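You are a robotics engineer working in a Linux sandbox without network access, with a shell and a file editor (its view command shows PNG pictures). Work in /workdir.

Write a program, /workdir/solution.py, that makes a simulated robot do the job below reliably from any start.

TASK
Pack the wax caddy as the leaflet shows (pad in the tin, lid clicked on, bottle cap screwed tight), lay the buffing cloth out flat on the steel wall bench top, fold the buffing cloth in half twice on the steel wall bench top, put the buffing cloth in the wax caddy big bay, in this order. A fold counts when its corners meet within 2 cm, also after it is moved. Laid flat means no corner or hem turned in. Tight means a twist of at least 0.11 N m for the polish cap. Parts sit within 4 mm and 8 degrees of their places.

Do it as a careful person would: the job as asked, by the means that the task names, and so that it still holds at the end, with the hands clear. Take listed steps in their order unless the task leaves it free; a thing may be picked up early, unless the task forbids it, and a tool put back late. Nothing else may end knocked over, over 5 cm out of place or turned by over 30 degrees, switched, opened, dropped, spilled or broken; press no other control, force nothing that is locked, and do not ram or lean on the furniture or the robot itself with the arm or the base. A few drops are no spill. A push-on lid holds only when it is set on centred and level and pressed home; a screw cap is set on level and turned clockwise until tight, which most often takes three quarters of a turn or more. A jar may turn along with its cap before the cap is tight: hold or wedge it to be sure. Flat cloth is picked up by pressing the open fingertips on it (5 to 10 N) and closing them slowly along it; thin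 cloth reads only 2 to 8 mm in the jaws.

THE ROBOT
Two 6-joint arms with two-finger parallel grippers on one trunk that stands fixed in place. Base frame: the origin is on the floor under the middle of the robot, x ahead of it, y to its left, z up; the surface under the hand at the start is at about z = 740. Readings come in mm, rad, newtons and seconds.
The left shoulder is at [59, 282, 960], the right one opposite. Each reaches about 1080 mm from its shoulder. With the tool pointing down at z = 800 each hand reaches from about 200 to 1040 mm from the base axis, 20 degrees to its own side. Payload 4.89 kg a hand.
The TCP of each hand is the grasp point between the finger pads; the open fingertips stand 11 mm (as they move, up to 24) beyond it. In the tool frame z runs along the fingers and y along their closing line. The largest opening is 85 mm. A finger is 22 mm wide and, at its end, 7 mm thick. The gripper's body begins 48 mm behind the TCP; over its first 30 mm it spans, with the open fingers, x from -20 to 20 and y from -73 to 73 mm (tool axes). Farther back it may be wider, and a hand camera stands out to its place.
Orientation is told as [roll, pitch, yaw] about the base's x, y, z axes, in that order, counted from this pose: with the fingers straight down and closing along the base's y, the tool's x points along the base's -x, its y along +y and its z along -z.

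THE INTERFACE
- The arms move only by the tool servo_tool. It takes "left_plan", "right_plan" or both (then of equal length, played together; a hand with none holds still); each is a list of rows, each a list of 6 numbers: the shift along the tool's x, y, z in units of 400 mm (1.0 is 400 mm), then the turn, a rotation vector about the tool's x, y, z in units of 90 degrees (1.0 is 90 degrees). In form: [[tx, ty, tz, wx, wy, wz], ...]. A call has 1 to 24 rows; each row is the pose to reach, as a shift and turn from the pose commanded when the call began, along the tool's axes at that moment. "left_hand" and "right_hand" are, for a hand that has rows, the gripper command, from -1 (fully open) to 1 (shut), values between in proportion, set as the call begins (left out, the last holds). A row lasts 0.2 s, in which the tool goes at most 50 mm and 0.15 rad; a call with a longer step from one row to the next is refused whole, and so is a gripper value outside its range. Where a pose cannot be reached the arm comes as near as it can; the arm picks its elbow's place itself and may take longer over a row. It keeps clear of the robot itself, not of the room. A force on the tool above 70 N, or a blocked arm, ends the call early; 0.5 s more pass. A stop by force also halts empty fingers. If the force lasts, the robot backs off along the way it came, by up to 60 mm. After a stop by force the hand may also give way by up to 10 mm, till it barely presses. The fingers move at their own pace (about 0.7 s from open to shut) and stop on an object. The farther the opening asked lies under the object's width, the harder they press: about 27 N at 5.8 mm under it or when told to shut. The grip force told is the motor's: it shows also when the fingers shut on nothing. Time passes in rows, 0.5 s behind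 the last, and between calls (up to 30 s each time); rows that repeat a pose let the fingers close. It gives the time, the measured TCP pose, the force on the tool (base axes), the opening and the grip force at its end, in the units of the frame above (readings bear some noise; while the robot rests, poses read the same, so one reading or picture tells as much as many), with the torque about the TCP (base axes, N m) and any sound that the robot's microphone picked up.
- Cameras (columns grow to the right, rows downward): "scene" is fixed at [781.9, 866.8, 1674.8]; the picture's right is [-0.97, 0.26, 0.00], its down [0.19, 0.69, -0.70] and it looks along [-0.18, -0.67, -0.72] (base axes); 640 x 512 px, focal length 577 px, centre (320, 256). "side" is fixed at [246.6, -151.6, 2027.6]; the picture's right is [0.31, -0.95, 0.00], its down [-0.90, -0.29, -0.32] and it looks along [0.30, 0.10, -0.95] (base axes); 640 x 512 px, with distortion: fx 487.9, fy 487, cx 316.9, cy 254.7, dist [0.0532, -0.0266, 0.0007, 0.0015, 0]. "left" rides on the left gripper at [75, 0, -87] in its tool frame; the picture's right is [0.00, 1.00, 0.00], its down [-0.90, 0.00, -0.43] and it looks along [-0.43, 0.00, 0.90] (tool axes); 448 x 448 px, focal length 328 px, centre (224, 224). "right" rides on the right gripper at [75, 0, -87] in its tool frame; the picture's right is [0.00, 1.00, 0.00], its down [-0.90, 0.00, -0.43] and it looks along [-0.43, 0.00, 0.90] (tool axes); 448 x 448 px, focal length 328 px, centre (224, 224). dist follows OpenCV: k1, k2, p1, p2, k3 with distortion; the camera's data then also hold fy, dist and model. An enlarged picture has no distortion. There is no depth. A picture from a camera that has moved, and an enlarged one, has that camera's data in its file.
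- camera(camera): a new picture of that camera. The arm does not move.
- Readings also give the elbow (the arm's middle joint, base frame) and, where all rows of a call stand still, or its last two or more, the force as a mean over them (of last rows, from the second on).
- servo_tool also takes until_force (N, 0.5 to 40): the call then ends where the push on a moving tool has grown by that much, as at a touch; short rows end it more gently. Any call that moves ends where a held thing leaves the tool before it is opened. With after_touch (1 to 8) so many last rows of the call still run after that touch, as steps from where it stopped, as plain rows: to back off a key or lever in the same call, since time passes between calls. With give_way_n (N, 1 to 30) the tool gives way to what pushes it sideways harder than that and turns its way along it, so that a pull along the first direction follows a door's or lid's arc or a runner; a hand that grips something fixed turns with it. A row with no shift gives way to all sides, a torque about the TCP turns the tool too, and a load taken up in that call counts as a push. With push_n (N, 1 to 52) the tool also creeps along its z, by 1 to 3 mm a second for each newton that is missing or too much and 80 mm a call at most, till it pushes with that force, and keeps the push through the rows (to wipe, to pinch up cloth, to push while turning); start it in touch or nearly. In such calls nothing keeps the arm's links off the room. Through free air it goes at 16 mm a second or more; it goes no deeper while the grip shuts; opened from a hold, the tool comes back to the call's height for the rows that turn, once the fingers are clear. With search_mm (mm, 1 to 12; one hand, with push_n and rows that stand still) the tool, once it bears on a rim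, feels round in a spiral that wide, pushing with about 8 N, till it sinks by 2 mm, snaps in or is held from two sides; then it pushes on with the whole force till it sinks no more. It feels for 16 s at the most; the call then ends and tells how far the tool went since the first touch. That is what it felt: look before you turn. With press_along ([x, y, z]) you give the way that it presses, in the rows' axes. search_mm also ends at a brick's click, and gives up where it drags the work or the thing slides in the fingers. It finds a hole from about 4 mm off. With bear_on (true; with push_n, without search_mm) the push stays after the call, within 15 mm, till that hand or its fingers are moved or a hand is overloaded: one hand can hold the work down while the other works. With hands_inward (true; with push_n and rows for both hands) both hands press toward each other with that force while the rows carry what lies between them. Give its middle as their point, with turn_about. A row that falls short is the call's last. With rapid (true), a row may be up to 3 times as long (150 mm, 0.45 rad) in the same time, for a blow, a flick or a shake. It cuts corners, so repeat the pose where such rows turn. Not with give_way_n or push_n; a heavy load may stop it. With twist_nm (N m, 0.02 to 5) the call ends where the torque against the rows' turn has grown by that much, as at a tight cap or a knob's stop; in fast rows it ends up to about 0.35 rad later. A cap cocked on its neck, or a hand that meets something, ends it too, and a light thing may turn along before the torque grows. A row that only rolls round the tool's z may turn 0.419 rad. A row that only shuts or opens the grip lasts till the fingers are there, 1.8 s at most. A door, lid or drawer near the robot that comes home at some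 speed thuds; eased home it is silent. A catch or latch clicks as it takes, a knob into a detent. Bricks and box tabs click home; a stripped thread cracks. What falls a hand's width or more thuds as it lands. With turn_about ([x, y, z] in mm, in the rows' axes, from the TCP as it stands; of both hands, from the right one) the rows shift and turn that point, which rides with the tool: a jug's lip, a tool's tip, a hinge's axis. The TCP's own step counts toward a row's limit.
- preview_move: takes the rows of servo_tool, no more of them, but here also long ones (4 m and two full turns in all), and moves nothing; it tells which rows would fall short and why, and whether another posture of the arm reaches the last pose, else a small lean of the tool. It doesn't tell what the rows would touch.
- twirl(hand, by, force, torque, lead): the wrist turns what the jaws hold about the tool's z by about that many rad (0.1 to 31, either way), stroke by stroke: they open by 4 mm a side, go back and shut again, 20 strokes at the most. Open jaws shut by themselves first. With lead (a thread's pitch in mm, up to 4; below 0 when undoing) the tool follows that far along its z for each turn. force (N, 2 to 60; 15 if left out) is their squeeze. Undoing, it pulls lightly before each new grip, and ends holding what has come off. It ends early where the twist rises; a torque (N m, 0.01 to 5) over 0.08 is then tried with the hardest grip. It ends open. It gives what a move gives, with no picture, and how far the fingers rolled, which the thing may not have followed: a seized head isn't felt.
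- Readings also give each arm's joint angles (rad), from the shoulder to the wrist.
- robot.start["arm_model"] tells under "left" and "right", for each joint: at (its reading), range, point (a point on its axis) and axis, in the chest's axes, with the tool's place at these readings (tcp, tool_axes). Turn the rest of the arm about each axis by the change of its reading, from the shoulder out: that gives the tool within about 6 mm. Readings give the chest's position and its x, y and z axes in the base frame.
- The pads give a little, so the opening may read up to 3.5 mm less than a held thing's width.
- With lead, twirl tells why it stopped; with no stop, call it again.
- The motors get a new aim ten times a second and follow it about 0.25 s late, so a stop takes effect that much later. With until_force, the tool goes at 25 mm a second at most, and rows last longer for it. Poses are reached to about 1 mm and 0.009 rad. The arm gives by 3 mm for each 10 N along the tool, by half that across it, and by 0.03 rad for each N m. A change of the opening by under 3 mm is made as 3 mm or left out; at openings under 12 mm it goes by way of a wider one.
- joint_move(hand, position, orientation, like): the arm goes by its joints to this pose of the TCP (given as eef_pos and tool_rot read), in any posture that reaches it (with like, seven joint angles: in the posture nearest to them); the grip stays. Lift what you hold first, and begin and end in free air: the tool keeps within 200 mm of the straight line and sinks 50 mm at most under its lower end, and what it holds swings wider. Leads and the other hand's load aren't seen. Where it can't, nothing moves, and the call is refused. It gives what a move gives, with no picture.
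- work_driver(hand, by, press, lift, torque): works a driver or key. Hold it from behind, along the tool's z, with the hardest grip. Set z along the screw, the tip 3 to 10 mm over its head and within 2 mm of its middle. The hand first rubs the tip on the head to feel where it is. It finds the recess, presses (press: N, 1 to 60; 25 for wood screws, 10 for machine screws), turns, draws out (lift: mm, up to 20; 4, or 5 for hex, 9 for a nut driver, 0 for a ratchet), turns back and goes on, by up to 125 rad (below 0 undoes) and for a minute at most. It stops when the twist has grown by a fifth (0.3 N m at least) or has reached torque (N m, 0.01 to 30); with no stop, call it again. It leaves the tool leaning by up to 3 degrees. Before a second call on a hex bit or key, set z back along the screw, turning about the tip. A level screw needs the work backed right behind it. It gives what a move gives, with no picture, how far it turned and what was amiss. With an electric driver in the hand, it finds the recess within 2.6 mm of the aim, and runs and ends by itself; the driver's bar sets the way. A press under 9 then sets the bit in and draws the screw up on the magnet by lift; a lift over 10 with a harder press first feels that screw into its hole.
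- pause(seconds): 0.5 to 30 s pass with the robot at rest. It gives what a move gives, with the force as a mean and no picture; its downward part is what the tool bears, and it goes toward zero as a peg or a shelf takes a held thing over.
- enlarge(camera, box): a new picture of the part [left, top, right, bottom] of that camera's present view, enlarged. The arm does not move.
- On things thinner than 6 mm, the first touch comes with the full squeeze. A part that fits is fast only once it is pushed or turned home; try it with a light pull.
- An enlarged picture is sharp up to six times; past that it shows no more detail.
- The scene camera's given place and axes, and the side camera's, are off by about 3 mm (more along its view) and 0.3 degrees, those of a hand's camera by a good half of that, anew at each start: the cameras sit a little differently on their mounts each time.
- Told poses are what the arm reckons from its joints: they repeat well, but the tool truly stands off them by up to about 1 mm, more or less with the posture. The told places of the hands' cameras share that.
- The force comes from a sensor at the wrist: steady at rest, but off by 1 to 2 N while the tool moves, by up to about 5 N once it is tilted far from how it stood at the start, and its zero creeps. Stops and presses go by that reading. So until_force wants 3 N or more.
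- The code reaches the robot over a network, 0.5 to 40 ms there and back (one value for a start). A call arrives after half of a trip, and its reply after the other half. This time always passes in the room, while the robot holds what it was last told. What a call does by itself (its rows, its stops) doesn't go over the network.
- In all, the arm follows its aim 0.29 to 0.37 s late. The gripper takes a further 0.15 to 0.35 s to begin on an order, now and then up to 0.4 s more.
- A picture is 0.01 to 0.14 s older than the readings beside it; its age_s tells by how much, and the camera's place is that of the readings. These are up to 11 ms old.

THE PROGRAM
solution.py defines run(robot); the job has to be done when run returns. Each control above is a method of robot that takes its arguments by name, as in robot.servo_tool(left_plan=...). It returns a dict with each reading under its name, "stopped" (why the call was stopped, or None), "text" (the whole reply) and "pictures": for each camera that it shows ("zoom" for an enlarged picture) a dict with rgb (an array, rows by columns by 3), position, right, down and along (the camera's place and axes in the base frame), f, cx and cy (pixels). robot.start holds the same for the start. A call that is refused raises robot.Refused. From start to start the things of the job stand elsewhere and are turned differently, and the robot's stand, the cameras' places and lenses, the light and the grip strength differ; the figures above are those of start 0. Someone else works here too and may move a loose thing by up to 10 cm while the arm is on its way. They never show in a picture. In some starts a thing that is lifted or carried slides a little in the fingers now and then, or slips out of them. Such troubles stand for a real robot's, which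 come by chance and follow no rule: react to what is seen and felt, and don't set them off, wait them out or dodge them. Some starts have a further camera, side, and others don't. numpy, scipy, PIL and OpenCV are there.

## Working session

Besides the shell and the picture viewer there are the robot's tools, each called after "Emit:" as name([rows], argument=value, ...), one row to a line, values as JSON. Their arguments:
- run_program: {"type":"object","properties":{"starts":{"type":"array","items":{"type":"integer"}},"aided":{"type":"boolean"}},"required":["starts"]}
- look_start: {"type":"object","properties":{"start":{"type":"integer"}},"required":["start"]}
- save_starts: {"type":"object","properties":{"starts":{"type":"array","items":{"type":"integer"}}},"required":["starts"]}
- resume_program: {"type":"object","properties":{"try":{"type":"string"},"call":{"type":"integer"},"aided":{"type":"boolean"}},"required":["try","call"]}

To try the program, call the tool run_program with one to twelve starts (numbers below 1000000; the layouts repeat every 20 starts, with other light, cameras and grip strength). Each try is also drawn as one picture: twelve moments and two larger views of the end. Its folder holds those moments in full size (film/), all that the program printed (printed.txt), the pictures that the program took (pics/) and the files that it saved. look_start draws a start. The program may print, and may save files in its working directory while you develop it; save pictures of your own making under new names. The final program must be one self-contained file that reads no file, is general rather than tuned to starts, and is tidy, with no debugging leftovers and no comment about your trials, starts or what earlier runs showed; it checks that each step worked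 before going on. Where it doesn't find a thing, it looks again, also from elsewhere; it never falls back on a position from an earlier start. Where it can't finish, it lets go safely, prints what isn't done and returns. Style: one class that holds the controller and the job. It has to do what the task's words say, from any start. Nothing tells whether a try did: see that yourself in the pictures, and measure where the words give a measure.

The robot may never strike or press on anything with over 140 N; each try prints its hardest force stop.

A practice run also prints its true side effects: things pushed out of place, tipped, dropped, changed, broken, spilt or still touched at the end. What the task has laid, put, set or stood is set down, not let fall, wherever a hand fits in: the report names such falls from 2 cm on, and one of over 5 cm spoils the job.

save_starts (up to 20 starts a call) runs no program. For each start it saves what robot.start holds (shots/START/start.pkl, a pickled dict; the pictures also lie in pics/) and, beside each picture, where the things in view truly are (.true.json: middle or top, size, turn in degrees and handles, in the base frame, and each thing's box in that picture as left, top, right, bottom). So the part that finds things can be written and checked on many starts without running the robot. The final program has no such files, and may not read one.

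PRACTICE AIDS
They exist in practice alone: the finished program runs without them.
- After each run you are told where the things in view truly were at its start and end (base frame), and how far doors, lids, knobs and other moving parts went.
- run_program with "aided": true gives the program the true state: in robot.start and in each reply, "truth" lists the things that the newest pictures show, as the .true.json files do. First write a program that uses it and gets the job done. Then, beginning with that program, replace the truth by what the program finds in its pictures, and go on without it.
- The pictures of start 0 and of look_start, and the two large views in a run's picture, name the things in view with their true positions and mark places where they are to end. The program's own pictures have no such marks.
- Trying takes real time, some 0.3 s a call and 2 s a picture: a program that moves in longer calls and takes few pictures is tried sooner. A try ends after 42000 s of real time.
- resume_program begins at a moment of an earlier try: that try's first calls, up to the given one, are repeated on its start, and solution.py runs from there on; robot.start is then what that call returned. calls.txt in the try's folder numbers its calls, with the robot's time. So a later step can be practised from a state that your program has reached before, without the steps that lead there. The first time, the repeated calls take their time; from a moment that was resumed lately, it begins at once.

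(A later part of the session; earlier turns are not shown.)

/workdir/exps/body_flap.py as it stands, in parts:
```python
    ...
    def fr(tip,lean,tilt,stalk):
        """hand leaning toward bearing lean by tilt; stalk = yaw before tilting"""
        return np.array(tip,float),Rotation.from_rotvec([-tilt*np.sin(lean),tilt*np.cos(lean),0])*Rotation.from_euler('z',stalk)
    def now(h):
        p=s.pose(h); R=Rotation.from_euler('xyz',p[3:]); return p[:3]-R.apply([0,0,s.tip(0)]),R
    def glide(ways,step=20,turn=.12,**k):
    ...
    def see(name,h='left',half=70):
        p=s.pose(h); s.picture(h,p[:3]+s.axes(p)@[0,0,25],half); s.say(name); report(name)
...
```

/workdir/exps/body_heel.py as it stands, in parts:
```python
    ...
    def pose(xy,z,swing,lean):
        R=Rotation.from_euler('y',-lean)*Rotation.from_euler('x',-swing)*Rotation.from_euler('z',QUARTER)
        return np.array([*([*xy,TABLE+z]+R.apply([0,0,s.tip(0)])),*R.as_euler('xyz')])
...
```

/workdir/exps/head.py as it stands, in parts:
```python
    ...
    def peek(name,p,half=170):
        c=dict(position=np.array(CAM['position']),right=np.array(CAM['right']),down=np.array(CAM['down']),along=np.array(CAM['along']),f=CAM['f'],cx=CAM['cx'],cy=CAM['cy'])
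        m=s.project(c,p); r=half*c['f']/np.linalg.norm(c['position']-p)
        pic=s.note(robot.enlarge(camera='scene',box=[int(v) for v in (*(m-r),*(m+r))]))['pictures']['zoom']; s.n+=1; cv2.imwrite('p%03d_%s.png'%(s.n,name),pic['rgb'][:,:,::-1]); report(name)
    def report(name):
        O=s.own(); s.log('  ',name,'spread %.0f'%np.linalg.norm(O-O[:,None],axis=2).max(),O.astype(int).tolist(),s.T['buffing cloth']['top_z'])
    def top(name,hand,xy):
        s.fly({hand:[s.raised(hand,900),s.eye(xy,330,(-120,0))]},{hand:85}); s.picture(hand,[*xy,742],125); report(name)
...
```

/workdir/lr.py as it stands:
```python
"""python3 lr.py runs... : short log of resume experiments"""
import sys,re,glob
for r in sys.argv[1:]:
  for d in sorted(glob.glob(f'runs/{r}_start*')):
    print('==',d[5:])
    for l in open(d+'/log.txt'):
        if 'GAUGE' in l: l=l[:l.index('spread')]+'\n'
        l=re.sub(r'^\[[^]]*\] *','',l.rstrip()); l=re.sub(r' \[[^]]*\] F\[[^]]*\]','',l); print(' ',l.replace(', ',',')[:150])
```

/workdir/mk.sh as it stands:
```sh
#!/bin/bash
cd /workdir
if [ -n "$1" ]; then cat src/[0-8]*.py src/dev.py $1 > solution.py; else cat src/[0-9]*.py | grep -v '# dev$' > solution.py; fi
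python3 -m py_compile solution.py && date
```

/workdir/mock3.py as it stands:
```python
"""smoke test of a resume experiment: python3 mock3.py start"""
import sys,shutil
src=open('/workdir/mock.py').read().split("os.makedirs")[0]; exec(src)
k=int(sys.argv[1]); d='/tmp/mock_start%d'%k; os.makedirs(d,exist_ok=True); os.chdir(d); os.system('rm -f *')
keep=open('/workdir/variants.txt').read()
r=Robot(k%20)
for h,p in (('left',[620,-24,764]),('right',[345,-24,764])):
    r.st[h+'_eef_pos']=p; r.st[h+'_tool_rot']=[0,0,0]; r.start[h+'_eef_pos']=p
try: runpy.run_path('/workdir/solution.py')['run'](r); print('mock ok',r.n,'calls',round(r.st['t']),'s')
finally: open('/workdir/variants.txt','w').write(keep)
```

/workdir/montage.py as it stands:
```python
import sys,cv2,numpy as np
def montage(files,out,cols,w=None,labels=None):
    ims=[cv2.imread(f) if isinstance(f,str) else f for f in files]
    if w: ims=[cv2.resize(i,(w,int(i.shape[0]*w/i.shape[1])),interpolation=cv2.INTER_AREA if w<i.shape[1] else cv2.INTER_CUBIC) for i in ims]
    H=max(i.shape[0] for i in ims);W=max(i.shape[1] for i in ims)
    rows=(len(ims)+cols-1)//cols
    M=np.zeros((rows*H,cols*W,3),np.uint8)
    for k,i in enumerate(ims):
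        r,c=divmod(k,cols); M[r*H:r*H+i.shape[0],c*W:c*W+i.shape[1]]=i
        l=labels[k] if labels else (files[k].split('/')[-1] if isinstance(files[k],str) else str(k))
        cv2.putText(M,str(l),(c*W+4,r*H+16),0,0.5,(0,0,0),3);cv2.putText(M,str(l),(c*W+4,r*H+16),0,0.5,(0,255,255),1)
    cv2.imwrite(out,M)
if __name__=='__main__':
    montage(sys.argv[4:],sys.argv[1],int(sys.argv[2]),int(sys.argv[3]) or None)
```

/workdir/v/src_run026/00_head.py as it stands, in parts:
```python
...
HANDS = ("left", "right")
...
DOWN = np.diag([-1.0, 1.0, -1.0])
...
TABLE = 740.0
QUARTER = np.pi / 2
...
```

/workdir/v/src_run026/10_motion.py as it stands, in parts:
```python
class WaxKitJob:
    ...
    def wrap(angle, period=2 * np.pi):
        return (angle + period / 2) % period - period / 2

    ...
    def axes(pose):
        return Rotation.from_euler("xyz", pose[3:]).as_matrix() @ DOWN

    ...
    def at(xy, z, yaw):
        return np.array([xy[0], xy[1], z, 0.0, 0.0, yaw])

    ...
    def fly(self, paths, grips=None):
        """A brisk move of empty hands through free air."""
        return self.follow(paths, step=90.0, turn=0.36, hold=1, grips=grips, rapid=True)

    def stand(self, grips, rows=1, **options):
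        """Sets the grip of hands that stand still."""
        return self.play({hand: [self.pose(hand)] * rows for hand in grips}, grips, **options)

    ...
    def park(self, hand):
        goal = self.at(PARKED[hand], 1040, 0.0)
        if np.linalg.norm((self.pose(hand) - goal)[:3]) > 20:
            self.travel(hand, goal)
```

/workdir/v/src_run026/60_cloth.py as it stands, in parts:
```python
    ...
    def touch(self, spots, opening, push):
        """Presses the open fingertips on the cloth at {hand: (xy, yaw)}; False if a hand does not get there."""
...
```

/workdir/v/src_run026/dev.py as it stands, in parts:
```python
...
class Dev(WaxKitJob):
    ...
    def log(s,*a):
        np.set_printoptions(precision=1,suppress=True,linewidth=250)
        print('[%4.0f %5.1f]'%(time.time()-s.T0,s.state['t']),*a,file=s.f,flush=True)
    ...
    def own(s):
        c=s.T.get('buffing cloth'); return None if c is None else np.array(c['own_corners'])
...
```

View /workdir/m1.png

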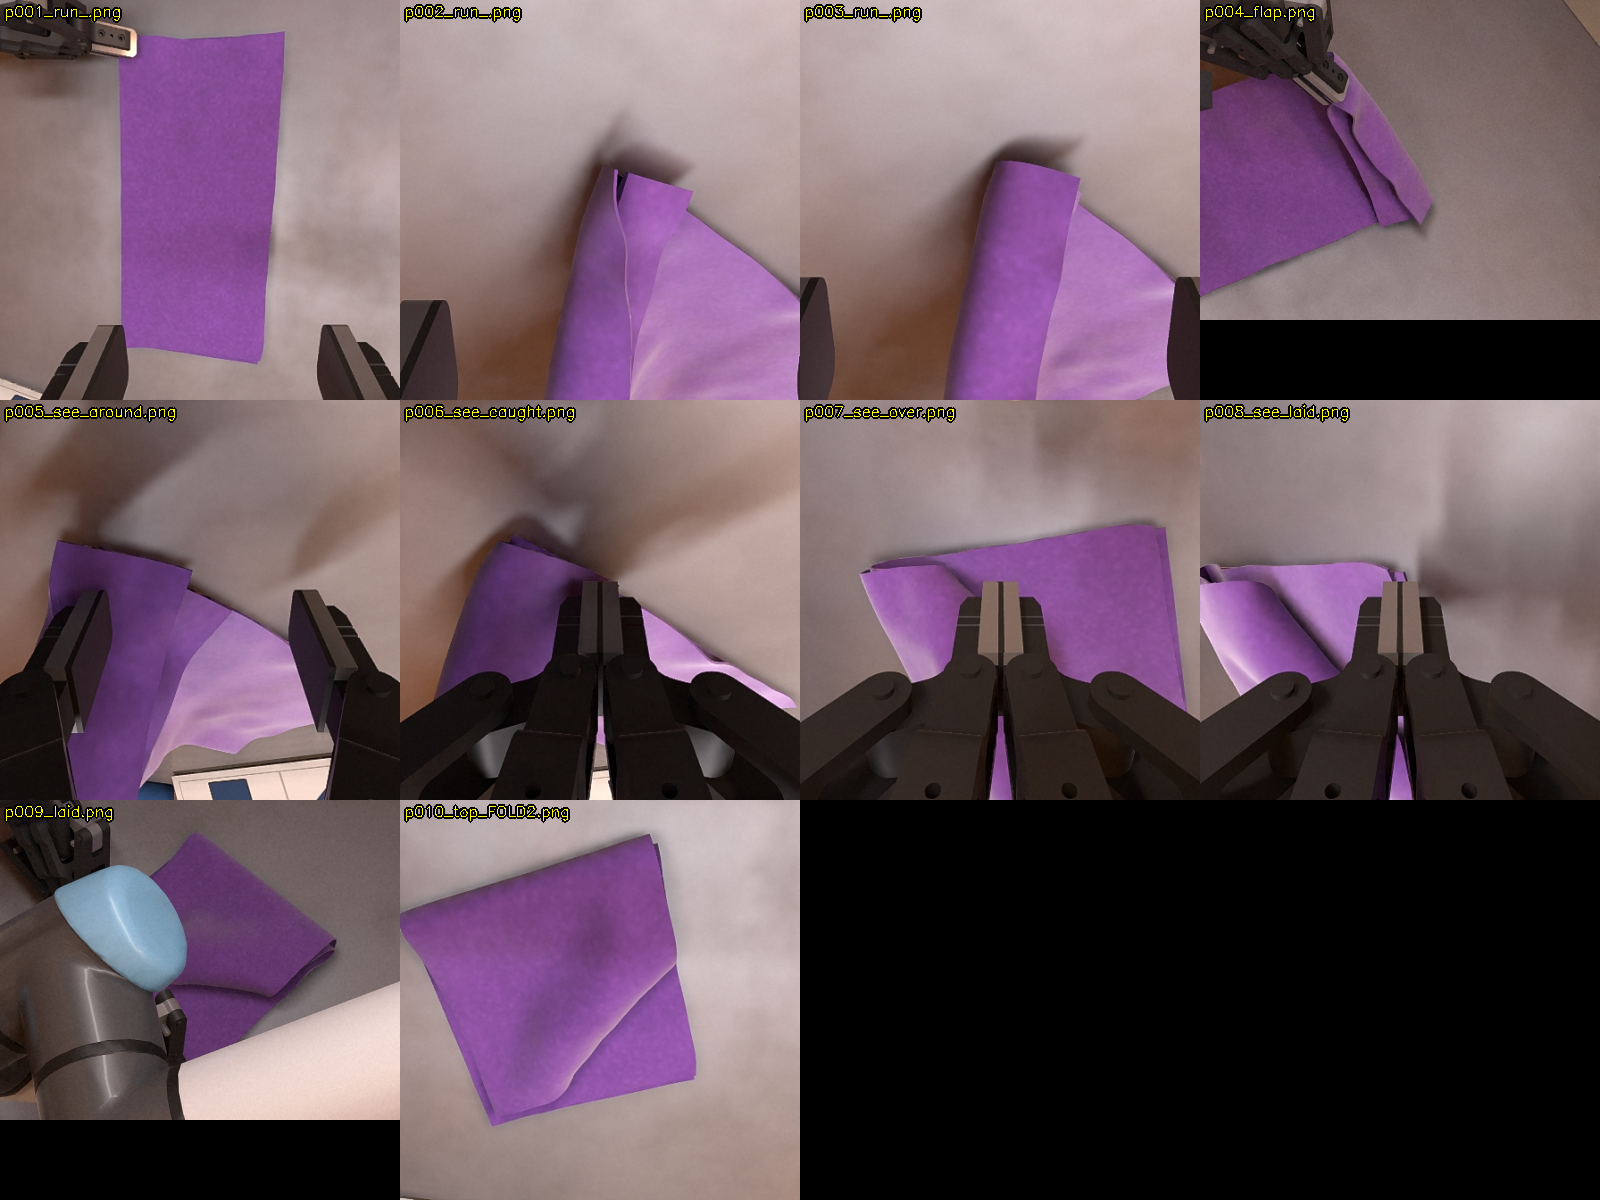

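```bash
cd /workdir; ls exps
```

```text
base.py
base2.py
body_base.py
body_base2.py
body_f.py
body_flap.py
body_heel.py
body_hook.py
f.py
flap.py
fold2_carry.py
fold2_regrip.py
full.py
head.py
head2.py
heel.py
hook.py
pack_aided.py
square.py
tamp.py
v2.py
zlay.py
```

```bash
cd /workdir
python3 - <<'E'
src=open('/workdir/exps/body_flap.py').read().split('\n')
i=[k for k,l in enumerate(src) if 'tau=g(' in l][0]
open('/workdir/exps/body_f1.py','w').write('\n'.join(src[:i])+'\n')
E
cat > exps/body_z2.py <<'E'
    O=s.own(); near=np.argsort(O[:,0])[:2]; far=np.argsort(O[:,0])[2:]; C=O[near].mean(0)[:2]; ell=np.array([1,-1])/np.sqrt(2)
    ins=g('ins',34); P=C+ins*ell; yaw=d(-45); G=g('G',36); push=g('push',7)
    s.touch({'left':(P,yaw)},G,push); s.stand({'left':0},rows=2,push_n=push); see('shut')
    RH=now('right')[1]; H=now('right')[0]; RL=Rotation.from_euler('z',yaw)
    def pair(x,z,dx=0,dz=0,dy=0): return (np.array([x+P[0]-H[0]+dx,P[1]+dy,TABLE+z+dz]),RL),(np.array([x,H[1],TABLE+z+g('rz',6)]),RH)
    def go(*Q,**k): glide({'left':[q[0] for q in Q],'right':[q[1] for q in Q]},**k)
    dy=g('dy',-12)
    go(pair(H[0]+10,50,0,0,dy),step=12); s.stand({'left':0}); see('lifted'); peek('lifted',[*P,770],110)
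    x0=g('x0',400); dz=g('dz',-15)
    go(pair(H[0]+60,180,-6,dz/2,dy),pair(x0-g('drag',90),310,-12,dz,dy),step=30); see('hung'); peek('hung',[x0-90,P[1]-50,890],200)
    go(pair(x0-g('drag',90)+20,278,-12,dz,dy),pair(x0+30,265,-12,dz,dy),pair(x0+150,200,-16,dz/2,dy),pair(x0+200,150,-18,dz/2,dy),step=25); peek('half',[x0+100,P[1]-50,800],200)
    O=s.own(); F=O[far].mean(0)[:2]; xe=F[0]+12; ye=F[1]-C[1]
    go(pair(xe+140,140,-6,0,dy),pair(xe+60,70,0,0,dy),step=20); see('coming',half=110)
    O=s.own(); F=O[far].mean(0)[:2]; xe=F[0]+12; ye=F[1]-C[1]
    go(pair(xe+20,28,0,0,ye+dy/2),pair(xe,g('zend',7),0,0,ye),step=12); see('laid'); peek('laid',[xe+60,P[1]-50,750],130)
    s.stand({'left':g('open',30),'right':20}); report('open'); p,R=now('right'); q=p+R.apply([0,0,18.])+[0,-8,0]; pl=now('left')[0]
    glide({'left':[(pl+[0,0,25],RL),(pl+[0,0,90],RL)],'right':[(q,R),(q+[0,0,70],R)]},step=12); s.park('right'); top('FOLD2','left',np.array([xe+65,P[1]-50]))
E
cat exps/head.py exps/body_f1.py exps/body_z2.py > exps/z2.py; ./mk.sh exps/z2.py; echo "G=36" > variants.txt; python3 mock3.py 9; cat variants.txt
```

```text
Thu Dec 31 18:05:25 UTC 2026
mock ok 32 calls 41 s
G=36
```

Emit:
resume_program(try="014_start9", call=100, aided=true)

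```text
start 9: the program ran to its end; ended at 200 s after 31 calls; force stops 0; side effects: wx pad on the floor; wx lid on the floor; picture: runs/039_start9/film.png
truly, at the start (base frame, mm): paste wax tin middle [349.0, 9.0, 759.0], turned -133.0 degrees; polish bottle middle [599.0, 415.0, 784.0], turned -73.0 degrees; detail brush middle [533.0, 104.0, 778.0], turned 96.0 degrees; applicator pad middle [615.0, 2.0, 748.0], turned 41.0 degrees; wax tin lid middle [465.0, -93.0, 752.0], turned 160.0 degrees; polish cap middle [410.0, 306.0, 748.0], turned 168.0 degrees; buffing cloth middle [750.0, 256.0, 756.0], its own corners [[792.0, 294.0, 741.0], [835.0, 230.0, 764.0], [659.0, 217.0, 742.0], [714.0, 344.0, 741.0]], 30% lying open; steel wall bench top top [630.0, -95.0, 740.0], turned -90.0 degrees; wax caddy big bay top [641.0, -430.0, 744.0], turned -90.0 degrees; wax caddy middle [680.0, -430.0, 755.0], turned -90.0 degrees; leaflet middle [883.0, -51.0, 873.0], turned -100.0 degrees
truly, at the end (base frame, mm): paste wax tin middle [339.0, -217.0, 767.0], turned -179.0 degrees; polish bottle middle [419.0, 671.0, 759.0], turned 2.0 degrees; detail brush middle [507.0, 520.0, 753.0], turned 76.0 degrees; applicator pad middle [327.0, -774.0, 8.0], turned 29.0 degrees; wax tin lid middle [311.0, -839.0, 12.0], turned 164.0 degrees; polish cap middle [591.0, 729.0, 749.0], turned -84.0 degrees; buffing cloth middle [515.0, -53.0, 752.0], its own corners [[434.0, -1.0, 744.0], [483.0, 55.0, 741.0], [382.0, -68.0, 746.0], [546.0, -8.0, 742.0]], 30% lying open; steel wall bench top top [630.0, -95.0, 740.0], turned -90.0 degrees; wax caddy big bay top [641.0, -430.0, 744.0], turned -90.0 degrees; leaflet middle [883.0, -51.0, 873.0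], turned -100.0 degrees; wax caddy middle [680.0, -430.0, 755.0], turned -90.0 degrees
```

```bash
cd /workdir; python3 lr.py 039; python3 montage.py m1.png 4 400 runs/039_start9/p0*.png
```

```text
== 039_start9
  VAR G=36
  origin [389.7 -63.4 740. ]
  fold1 spread 301 [[389,86,742],[685,85,745],[690,83,742],[394,83,741]] 762.0
  shut | l o1.9 g43.0 | r o2.6 g42.6
  shut spread 291 [[388,71,754],[672,96,745],[678,94,742],[391,80,741]] 762.0
  lifted | l o1.9 g43.3 | r o2.6 g42.9
  lifted spread 297 [[397,61,799],[668,96,745],[673,94,742],[378,62,741]] 805.0
  lifted spread 297 [[397,61,799],[668,96,745],[673,94,742],[378,62,741]] 805.0
  hung | l o1.9 g42.5 | r o2.6 g42.8
  hung spread 297 [[282,59,1046],[323,38,790],[271,-33,764],[287,-4,932]] 1064.0
  hung spread 296 [[282,59,1046],[335,40,791],[281,-29,763],[287,-9,930]] 1064.0
  half spread 247 [[568,60,894],[483,55,741],[406,-59,750],[585,31,789]] 905.0
  coming | l o1.9 g42.8 | r o2.6 g42.6
  coming spread 179 [[501,59,822],[485,56,741],[406,-74,748],[557,0,742]] 825.0
  SHORT left 5 0.02 [0.6,0.595,0.0,1.848,2.452,1.56,-0.199] None
  SHORT right 6 0.02 [0.072,0.641,0.0,2.356,3.075,0.681,0.108] None
  laid | l o1.9 g43.0 | r o2.6 g43.0
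  laid spread 171 [[444,-16,758],[484,56,741],[384,-57,743],[548,-8,742]] 786.0
  laid spread 171 [[444,-16,758],[484,56,741],[384,-57,743],[548,-8,742]] 786.0
  open spread 172 [[447,-6,741],[484,56,741],[384,-61,747],[548,-9,742]] 787.0
  SHORT left 9 0.02 [0.621,0.459,0.0,1.759,2.206,1.59,-0.155] None
  SHORT right 9 0.03 [0.033,0.354,0.0,2.381,2.772,0.688,0.056] None
  FOLD2 spread 175 [[434,-1,744],[483,55,741],[382,-68,746],[546,-8,742]] 788.0
```

View /workdir/m1.png

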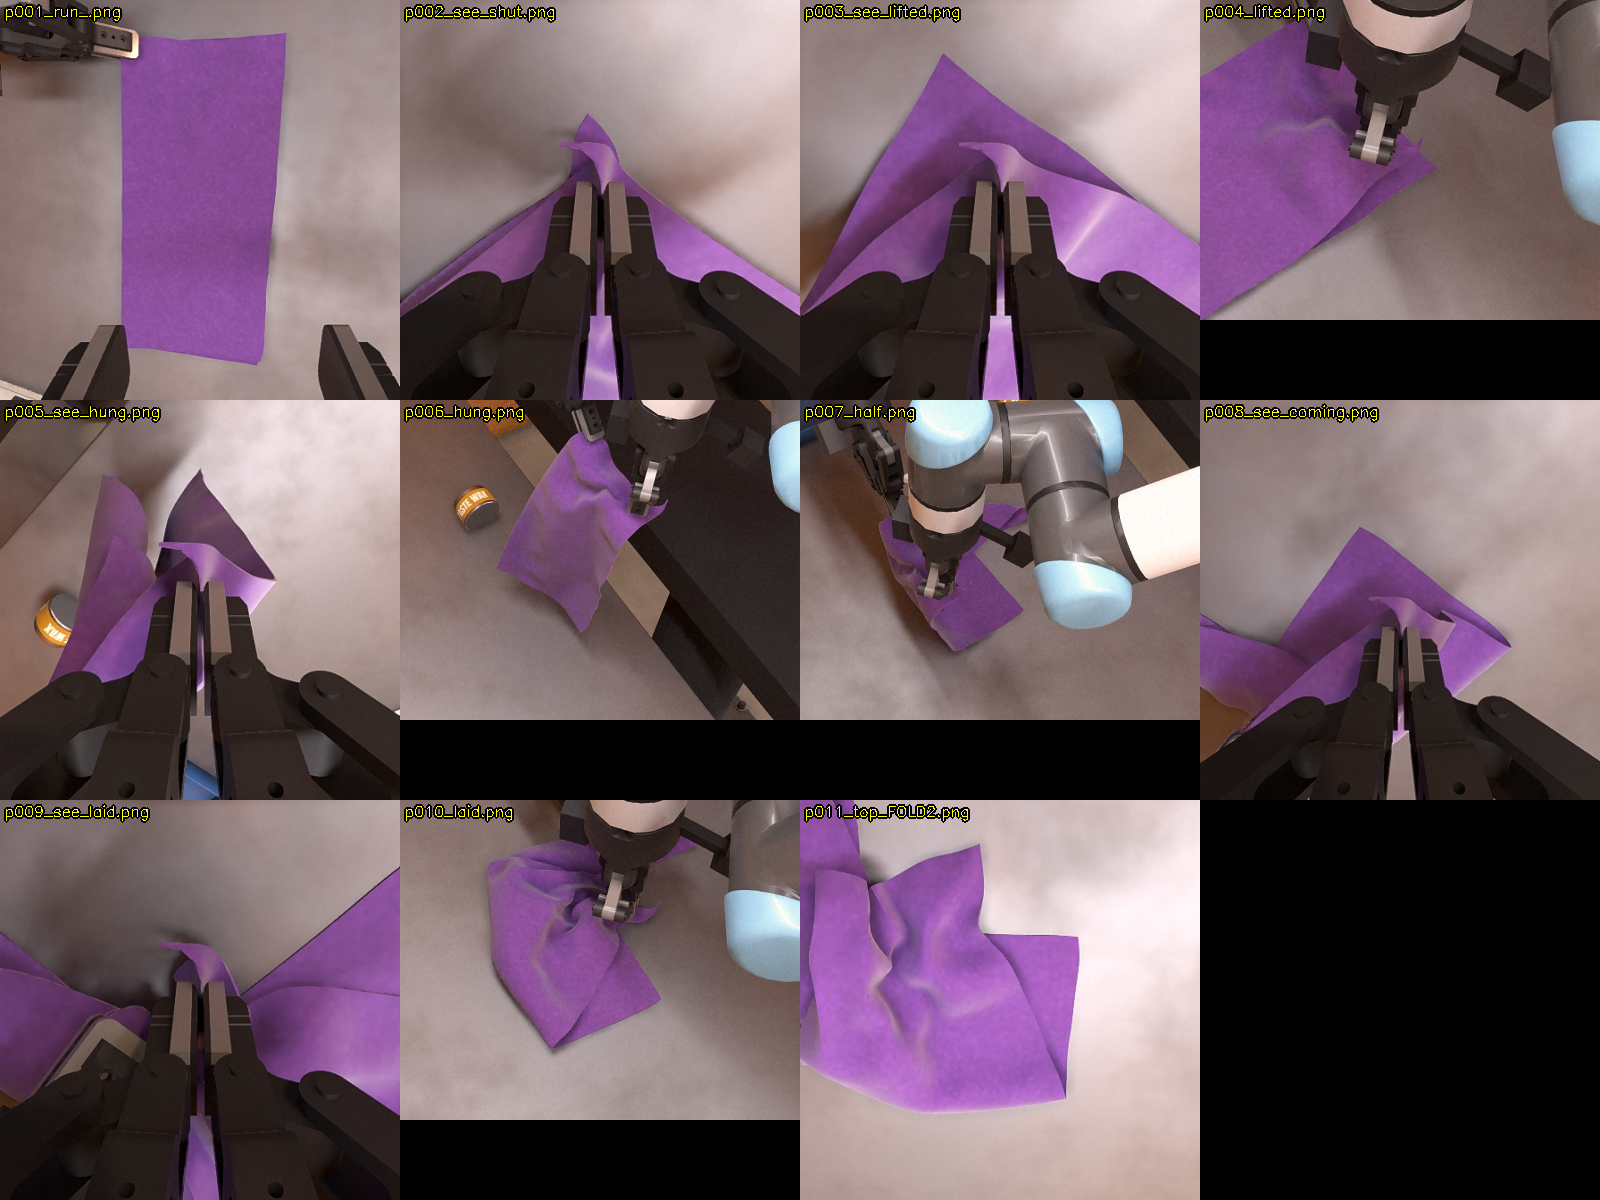

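```bash
cd /workdir
cat > exps/body_trace.py <<'E'
    O=s.own(); near=np.argsort(O[:,0])[:2]; far=np.argsort(O[:,0])[2:]; vC=O[near,1].mean()-o[1]; uC=O[near,0].mean()-o[0]; s.log('uC,vC',uC,vC)
    tau=g('tau',.87); RH=now('right')[1]; dep=g('dep',20)
    def spat(u,v,op,beta=np.pi,z=7.4):
        c=np.array([-np.cos(tau)*np.cos(beta),-np.cos(tau)*np.sin(beta),np.sin(tau)]); return fr(o+[u,v,z]+op/2*c,beta,tau,-QUARTER+s.wrap(np.pi-beta)*-1)
    for x in (330,360,390):
        for y in (0,80,160):
            p,R=spat(0,0,40); p=np.array([x,y,p[2]])+R.apply([0,0,24.]); cur=s.pose('left'); A=s.axes(cur)
            r=robot.preview_move(left_plan=[[*map(float,A.T@(p-cur[:3])/400),*map(float,Rotation.from_matrix(A.T@R.as_matrix()@DOWN).as_rotvec()/QUARTER)]]) if hasattr(robot,'preview_move') and g('pre',0) else None
            if r: s.log('preview',x,y,r['text'][:160].replace('\n',' '))
    v0=g('v0',62); hz=g('hz',65)
    s.fly({'left':[s.at(o[:2]+[-20,150],900,-QUARTER)]},{'left':40})
    glide({'right':[(o+[18,28,hz],RH)],'left':[spat(-40,v0+40,40,z=70)]},step=20,turn=.14)
    glide({'left':[spat(-20,v0,40)]},step=20); see('before'); peek('before',o+[10,60,20],90)
    glide({'left':[spat(dep,v0,40)]},step=10); see('under')
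    glide({'left':[spat(dep,v0+30,40)],'right':[(o+[16,24,hz-20],RH)]},step=10); see('half')
    ve=vC-g('ve',20)
    glide({'left':[spat(dep+uC,ve,40)],'right':[(o+[13,19,25],RH)]},step=10); see('corner')
    glide({'left':[spat(dep+uC,ve,8,z=10)]},step=6,grips={'left':0}); s.stand({'left':0}); see('caught'); peek('caught',o+[10,90,20],90)
    O=s.own(); pl,Rl=now('left'); ax=Rl.apply([0,0,-1.]); lu=float(np.clip(((pl-O[near].mean(0))@ax),5,35)); lv=O[near,1].mean()-pl[1]; s.log('lu,lv',lu,lv)
    F=O[far].mean(0)-o; Lf=g('lf',.7); yl=pl[1]-o[1]
    def hem(x,z,lean,tw,dy=0):
        return fr(o+[x-lu*np.sin(lean),yl+dy,z-lu*np.cos(lean)],0,lean,-QUARTER),fr(o+[x-12*np.cos(np.pi+tw),18,z-12*abs(np.sin(tw))],-QUARTER,.87,tw)
    def go(*Q,**k): glide({'left':[q[0] for q in Q],'right':[q[1] for q in Q]},**k)
    mid=F[0]/2; dy=F[1]-lv-yl
    go(hem(60,85,-.5,d(-45)),hem(mid,132,0,d(-90),dy/2),turn=.14); see('over')
    go(hem(mid+80,88,.4,d(-125),dy),hem(F[0]-28,45,Lf,d(-150),dy),hem(F[0]-g('short',7),13+lu*np.cos(Lf),Lf,d(-160),dy),turn=.14); see('laid'); peek('laid',o+[230,75,20],120)
    s.stand({'left':14,'right':16}); ways={}
    for h in HANDS:
        p,R=now(h); q=p+(np.array([lu+8,0,6]) if h=='left' else np.array([0,-24,6])); ways[h]=[(q,R),(q+[0,0,70],R)]
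    glide(ways,step=10); s.park('right'); top('FOLD2','left',o[:2]+[220,75])
E
cat exps/head.py exps/body_f1.py exps/body_trace.py > exps/trace.py; ./mk.sh exps/trace.py; echo "pre=1" > variants.txt; python3 mock3.py 9; cat variants.txt
```

```text
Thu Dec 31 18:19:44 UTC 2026
mock ok 34 calls 47 s
pre=1
```

Emit:
resume_program(try="014_start9", call=100, aided=true)

```text
start 9: the program ran to its end; ended at 198 s after 41 calls; force stops 0; side effects: wx pad on the floor; wx lid on the floor; picture: runs/040_start9/film.png
truly, at the start (base frame, mm): paste wax tin middle [349.0, 9.0, 759.0], turned -133.0 degrees; polish bottle middle [599.0, 415.0, 784.0], turned -73.0 degrees; detail brush middle [533.0, 104.0, 778.0], turned 96.0 degrees; applicator pad middle [615.0, 2.0, 748.0], turned 41.0 degrees; wax tin lid middle [465.0, -93.0, 752.0], turned 160.0 degrees; polish cap middle [410.0, 306.0, 748.0], turned 168.0 degrees; buffing cloth middle [750.0, 256.0, 756.0], its own corners [[792.0, 294.0, 741.0], [835.0, 230.0, 764.0], [659.0, 217.0, 742.0], [714.0, 344.0, 741.0]], 30% lying open; steel wall bench top top [630.0, -95.0, 740.0], turned -90.0 degrees; wax caddy big bay top [641.0, -430.0, 744.0], turned -90.0 degrees; wax caddy middle [680.0, -430.0, 755.0], turned -90.0 degrees; leaflet middle [883.0, -51.0, 873.0], turned -100.0 degrees
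truly, at the end (base frame, mm): paste wax tin middle [339.0, -217.0, 767.0], turned -179.0 degrees; polish bottle middle [419.0, 671.0, 759.0], turned 2.0 degrees; detail brush middle [507.0, 520.0, 753.0], turned 76.0 degrees; applicator pad middle [327.0, -774.0, 8.0], turned 29.0 degrees; wax tin lid middle [311.0, -839.0, 12.0], turned 164.0 degrees; polish cap middle [591.0, 729.0, 749.0], turned -84.0 degrees; buffing cloth middle [613.0, 14.0, 744.0], its own corners [[685.0, 72.0, 745.0], [690.0, 76.0, 745.0], [695.0, 73.0, 742.0], [680.0, 85.0, 746.0]], 27% lying open; steel wall bench top top [630.0, -95.0, 740.0], turned -90.0 degrees; wax caddy big bay top [641.0, -430.0, 744.0], turned -90.0 degrees; leaflet middle [883.0, -51.0, 873.0], turned -100.0 degrees; wax caddy middle [680.0, -430.0, 755.0], turned -90.0 degrees
```

```bash
cd /workdir; python3 lr.py 040; python3 montage.py m1.png 4 400 runs/040_start9/p0*.png
```

```text
== 040_start9
  VAR pre=1
  origin [389.7 -63.4 740. ]
  fold1 spread 301 [[389,86,742],[685,85,745],[690,83,742],[394,83,741]] 762.0
  uC,vC 1.8462316181091865 147.9218930713654
  preview 330 0 every row is in reach
  preview 330 80 every row is in reach
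  preview 330 160 left hand would fall short: row 1 (row 1: the arm would meet the robot's body; short by 6.0 mm and 0.035 rad; no clear posture reaches
  preview 360 0 every row is in reach
  preview 360 80 every row is in reach
  preview 360 160 every row is in reach
  preview 390 0 every row is in reach
  preview 390 80 every row is in reach
  preview 390 160 every row is in reach
  before | l o40.3 g0.0 | r o2.6 g42.8
  before spread 301 [[379,70,744],[675,82,745],[680,79,742],[384,68,741]] 814.0
  before spread 301 [[379,70,744],[675,82,745],[680,79,742],[384,68,741]] 814.0
  under | l o40.3 g0.1 | r o2.6 g42.6
  under spread 297 [[386,49,743],[674,81,745],[680,79,742],[384,61,741]] 813.0
  half | l o40.3 g0.1 | r o2.6 g42.9
  half spread 289 [[394,61,744],[675,81,745],[680,79,742],[391,80,741]] 794.0
  corner | l o40.3 g0.1 | r o2.6 g42.5
  corner spread 284 [[398,68,762],[676,80,745],[681,77,742],[399,88,757]] 774.0
  caught | l o2.6 g42.7 | r o2.6 g42.8
  caught spread 281 [[401,66,765],[676,80,745],[681,77,742],[403,86,763]] 774.0
  caught spread 281 [[401,66,765],[676,80,745],[681,77,742],[403,86,763]] 774.0
  lu,lv 16.914108116208105 11.230348014055949
  over | l o2.6 g43.3 | r o2.6 g42.8
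  over spread 197 [[534,66,873],[675,80,745],[681,78,742],[534,86,872]] 875.0
  laid | l o2.6 g42.3 | r o2.6 g42.8
  laid spread 36 [[672,69,766],[690,76,745],[695,73,742],[673,89,766]] 773.0
  laid spread 36 [[672,69,765],[690,76,745],[695,73,742],[673,89,766]] 773.0
  FOLD2 spread 20 [[685,72,745],[690,76,745],[695,73,742],[680,85,746]] 761.0
```

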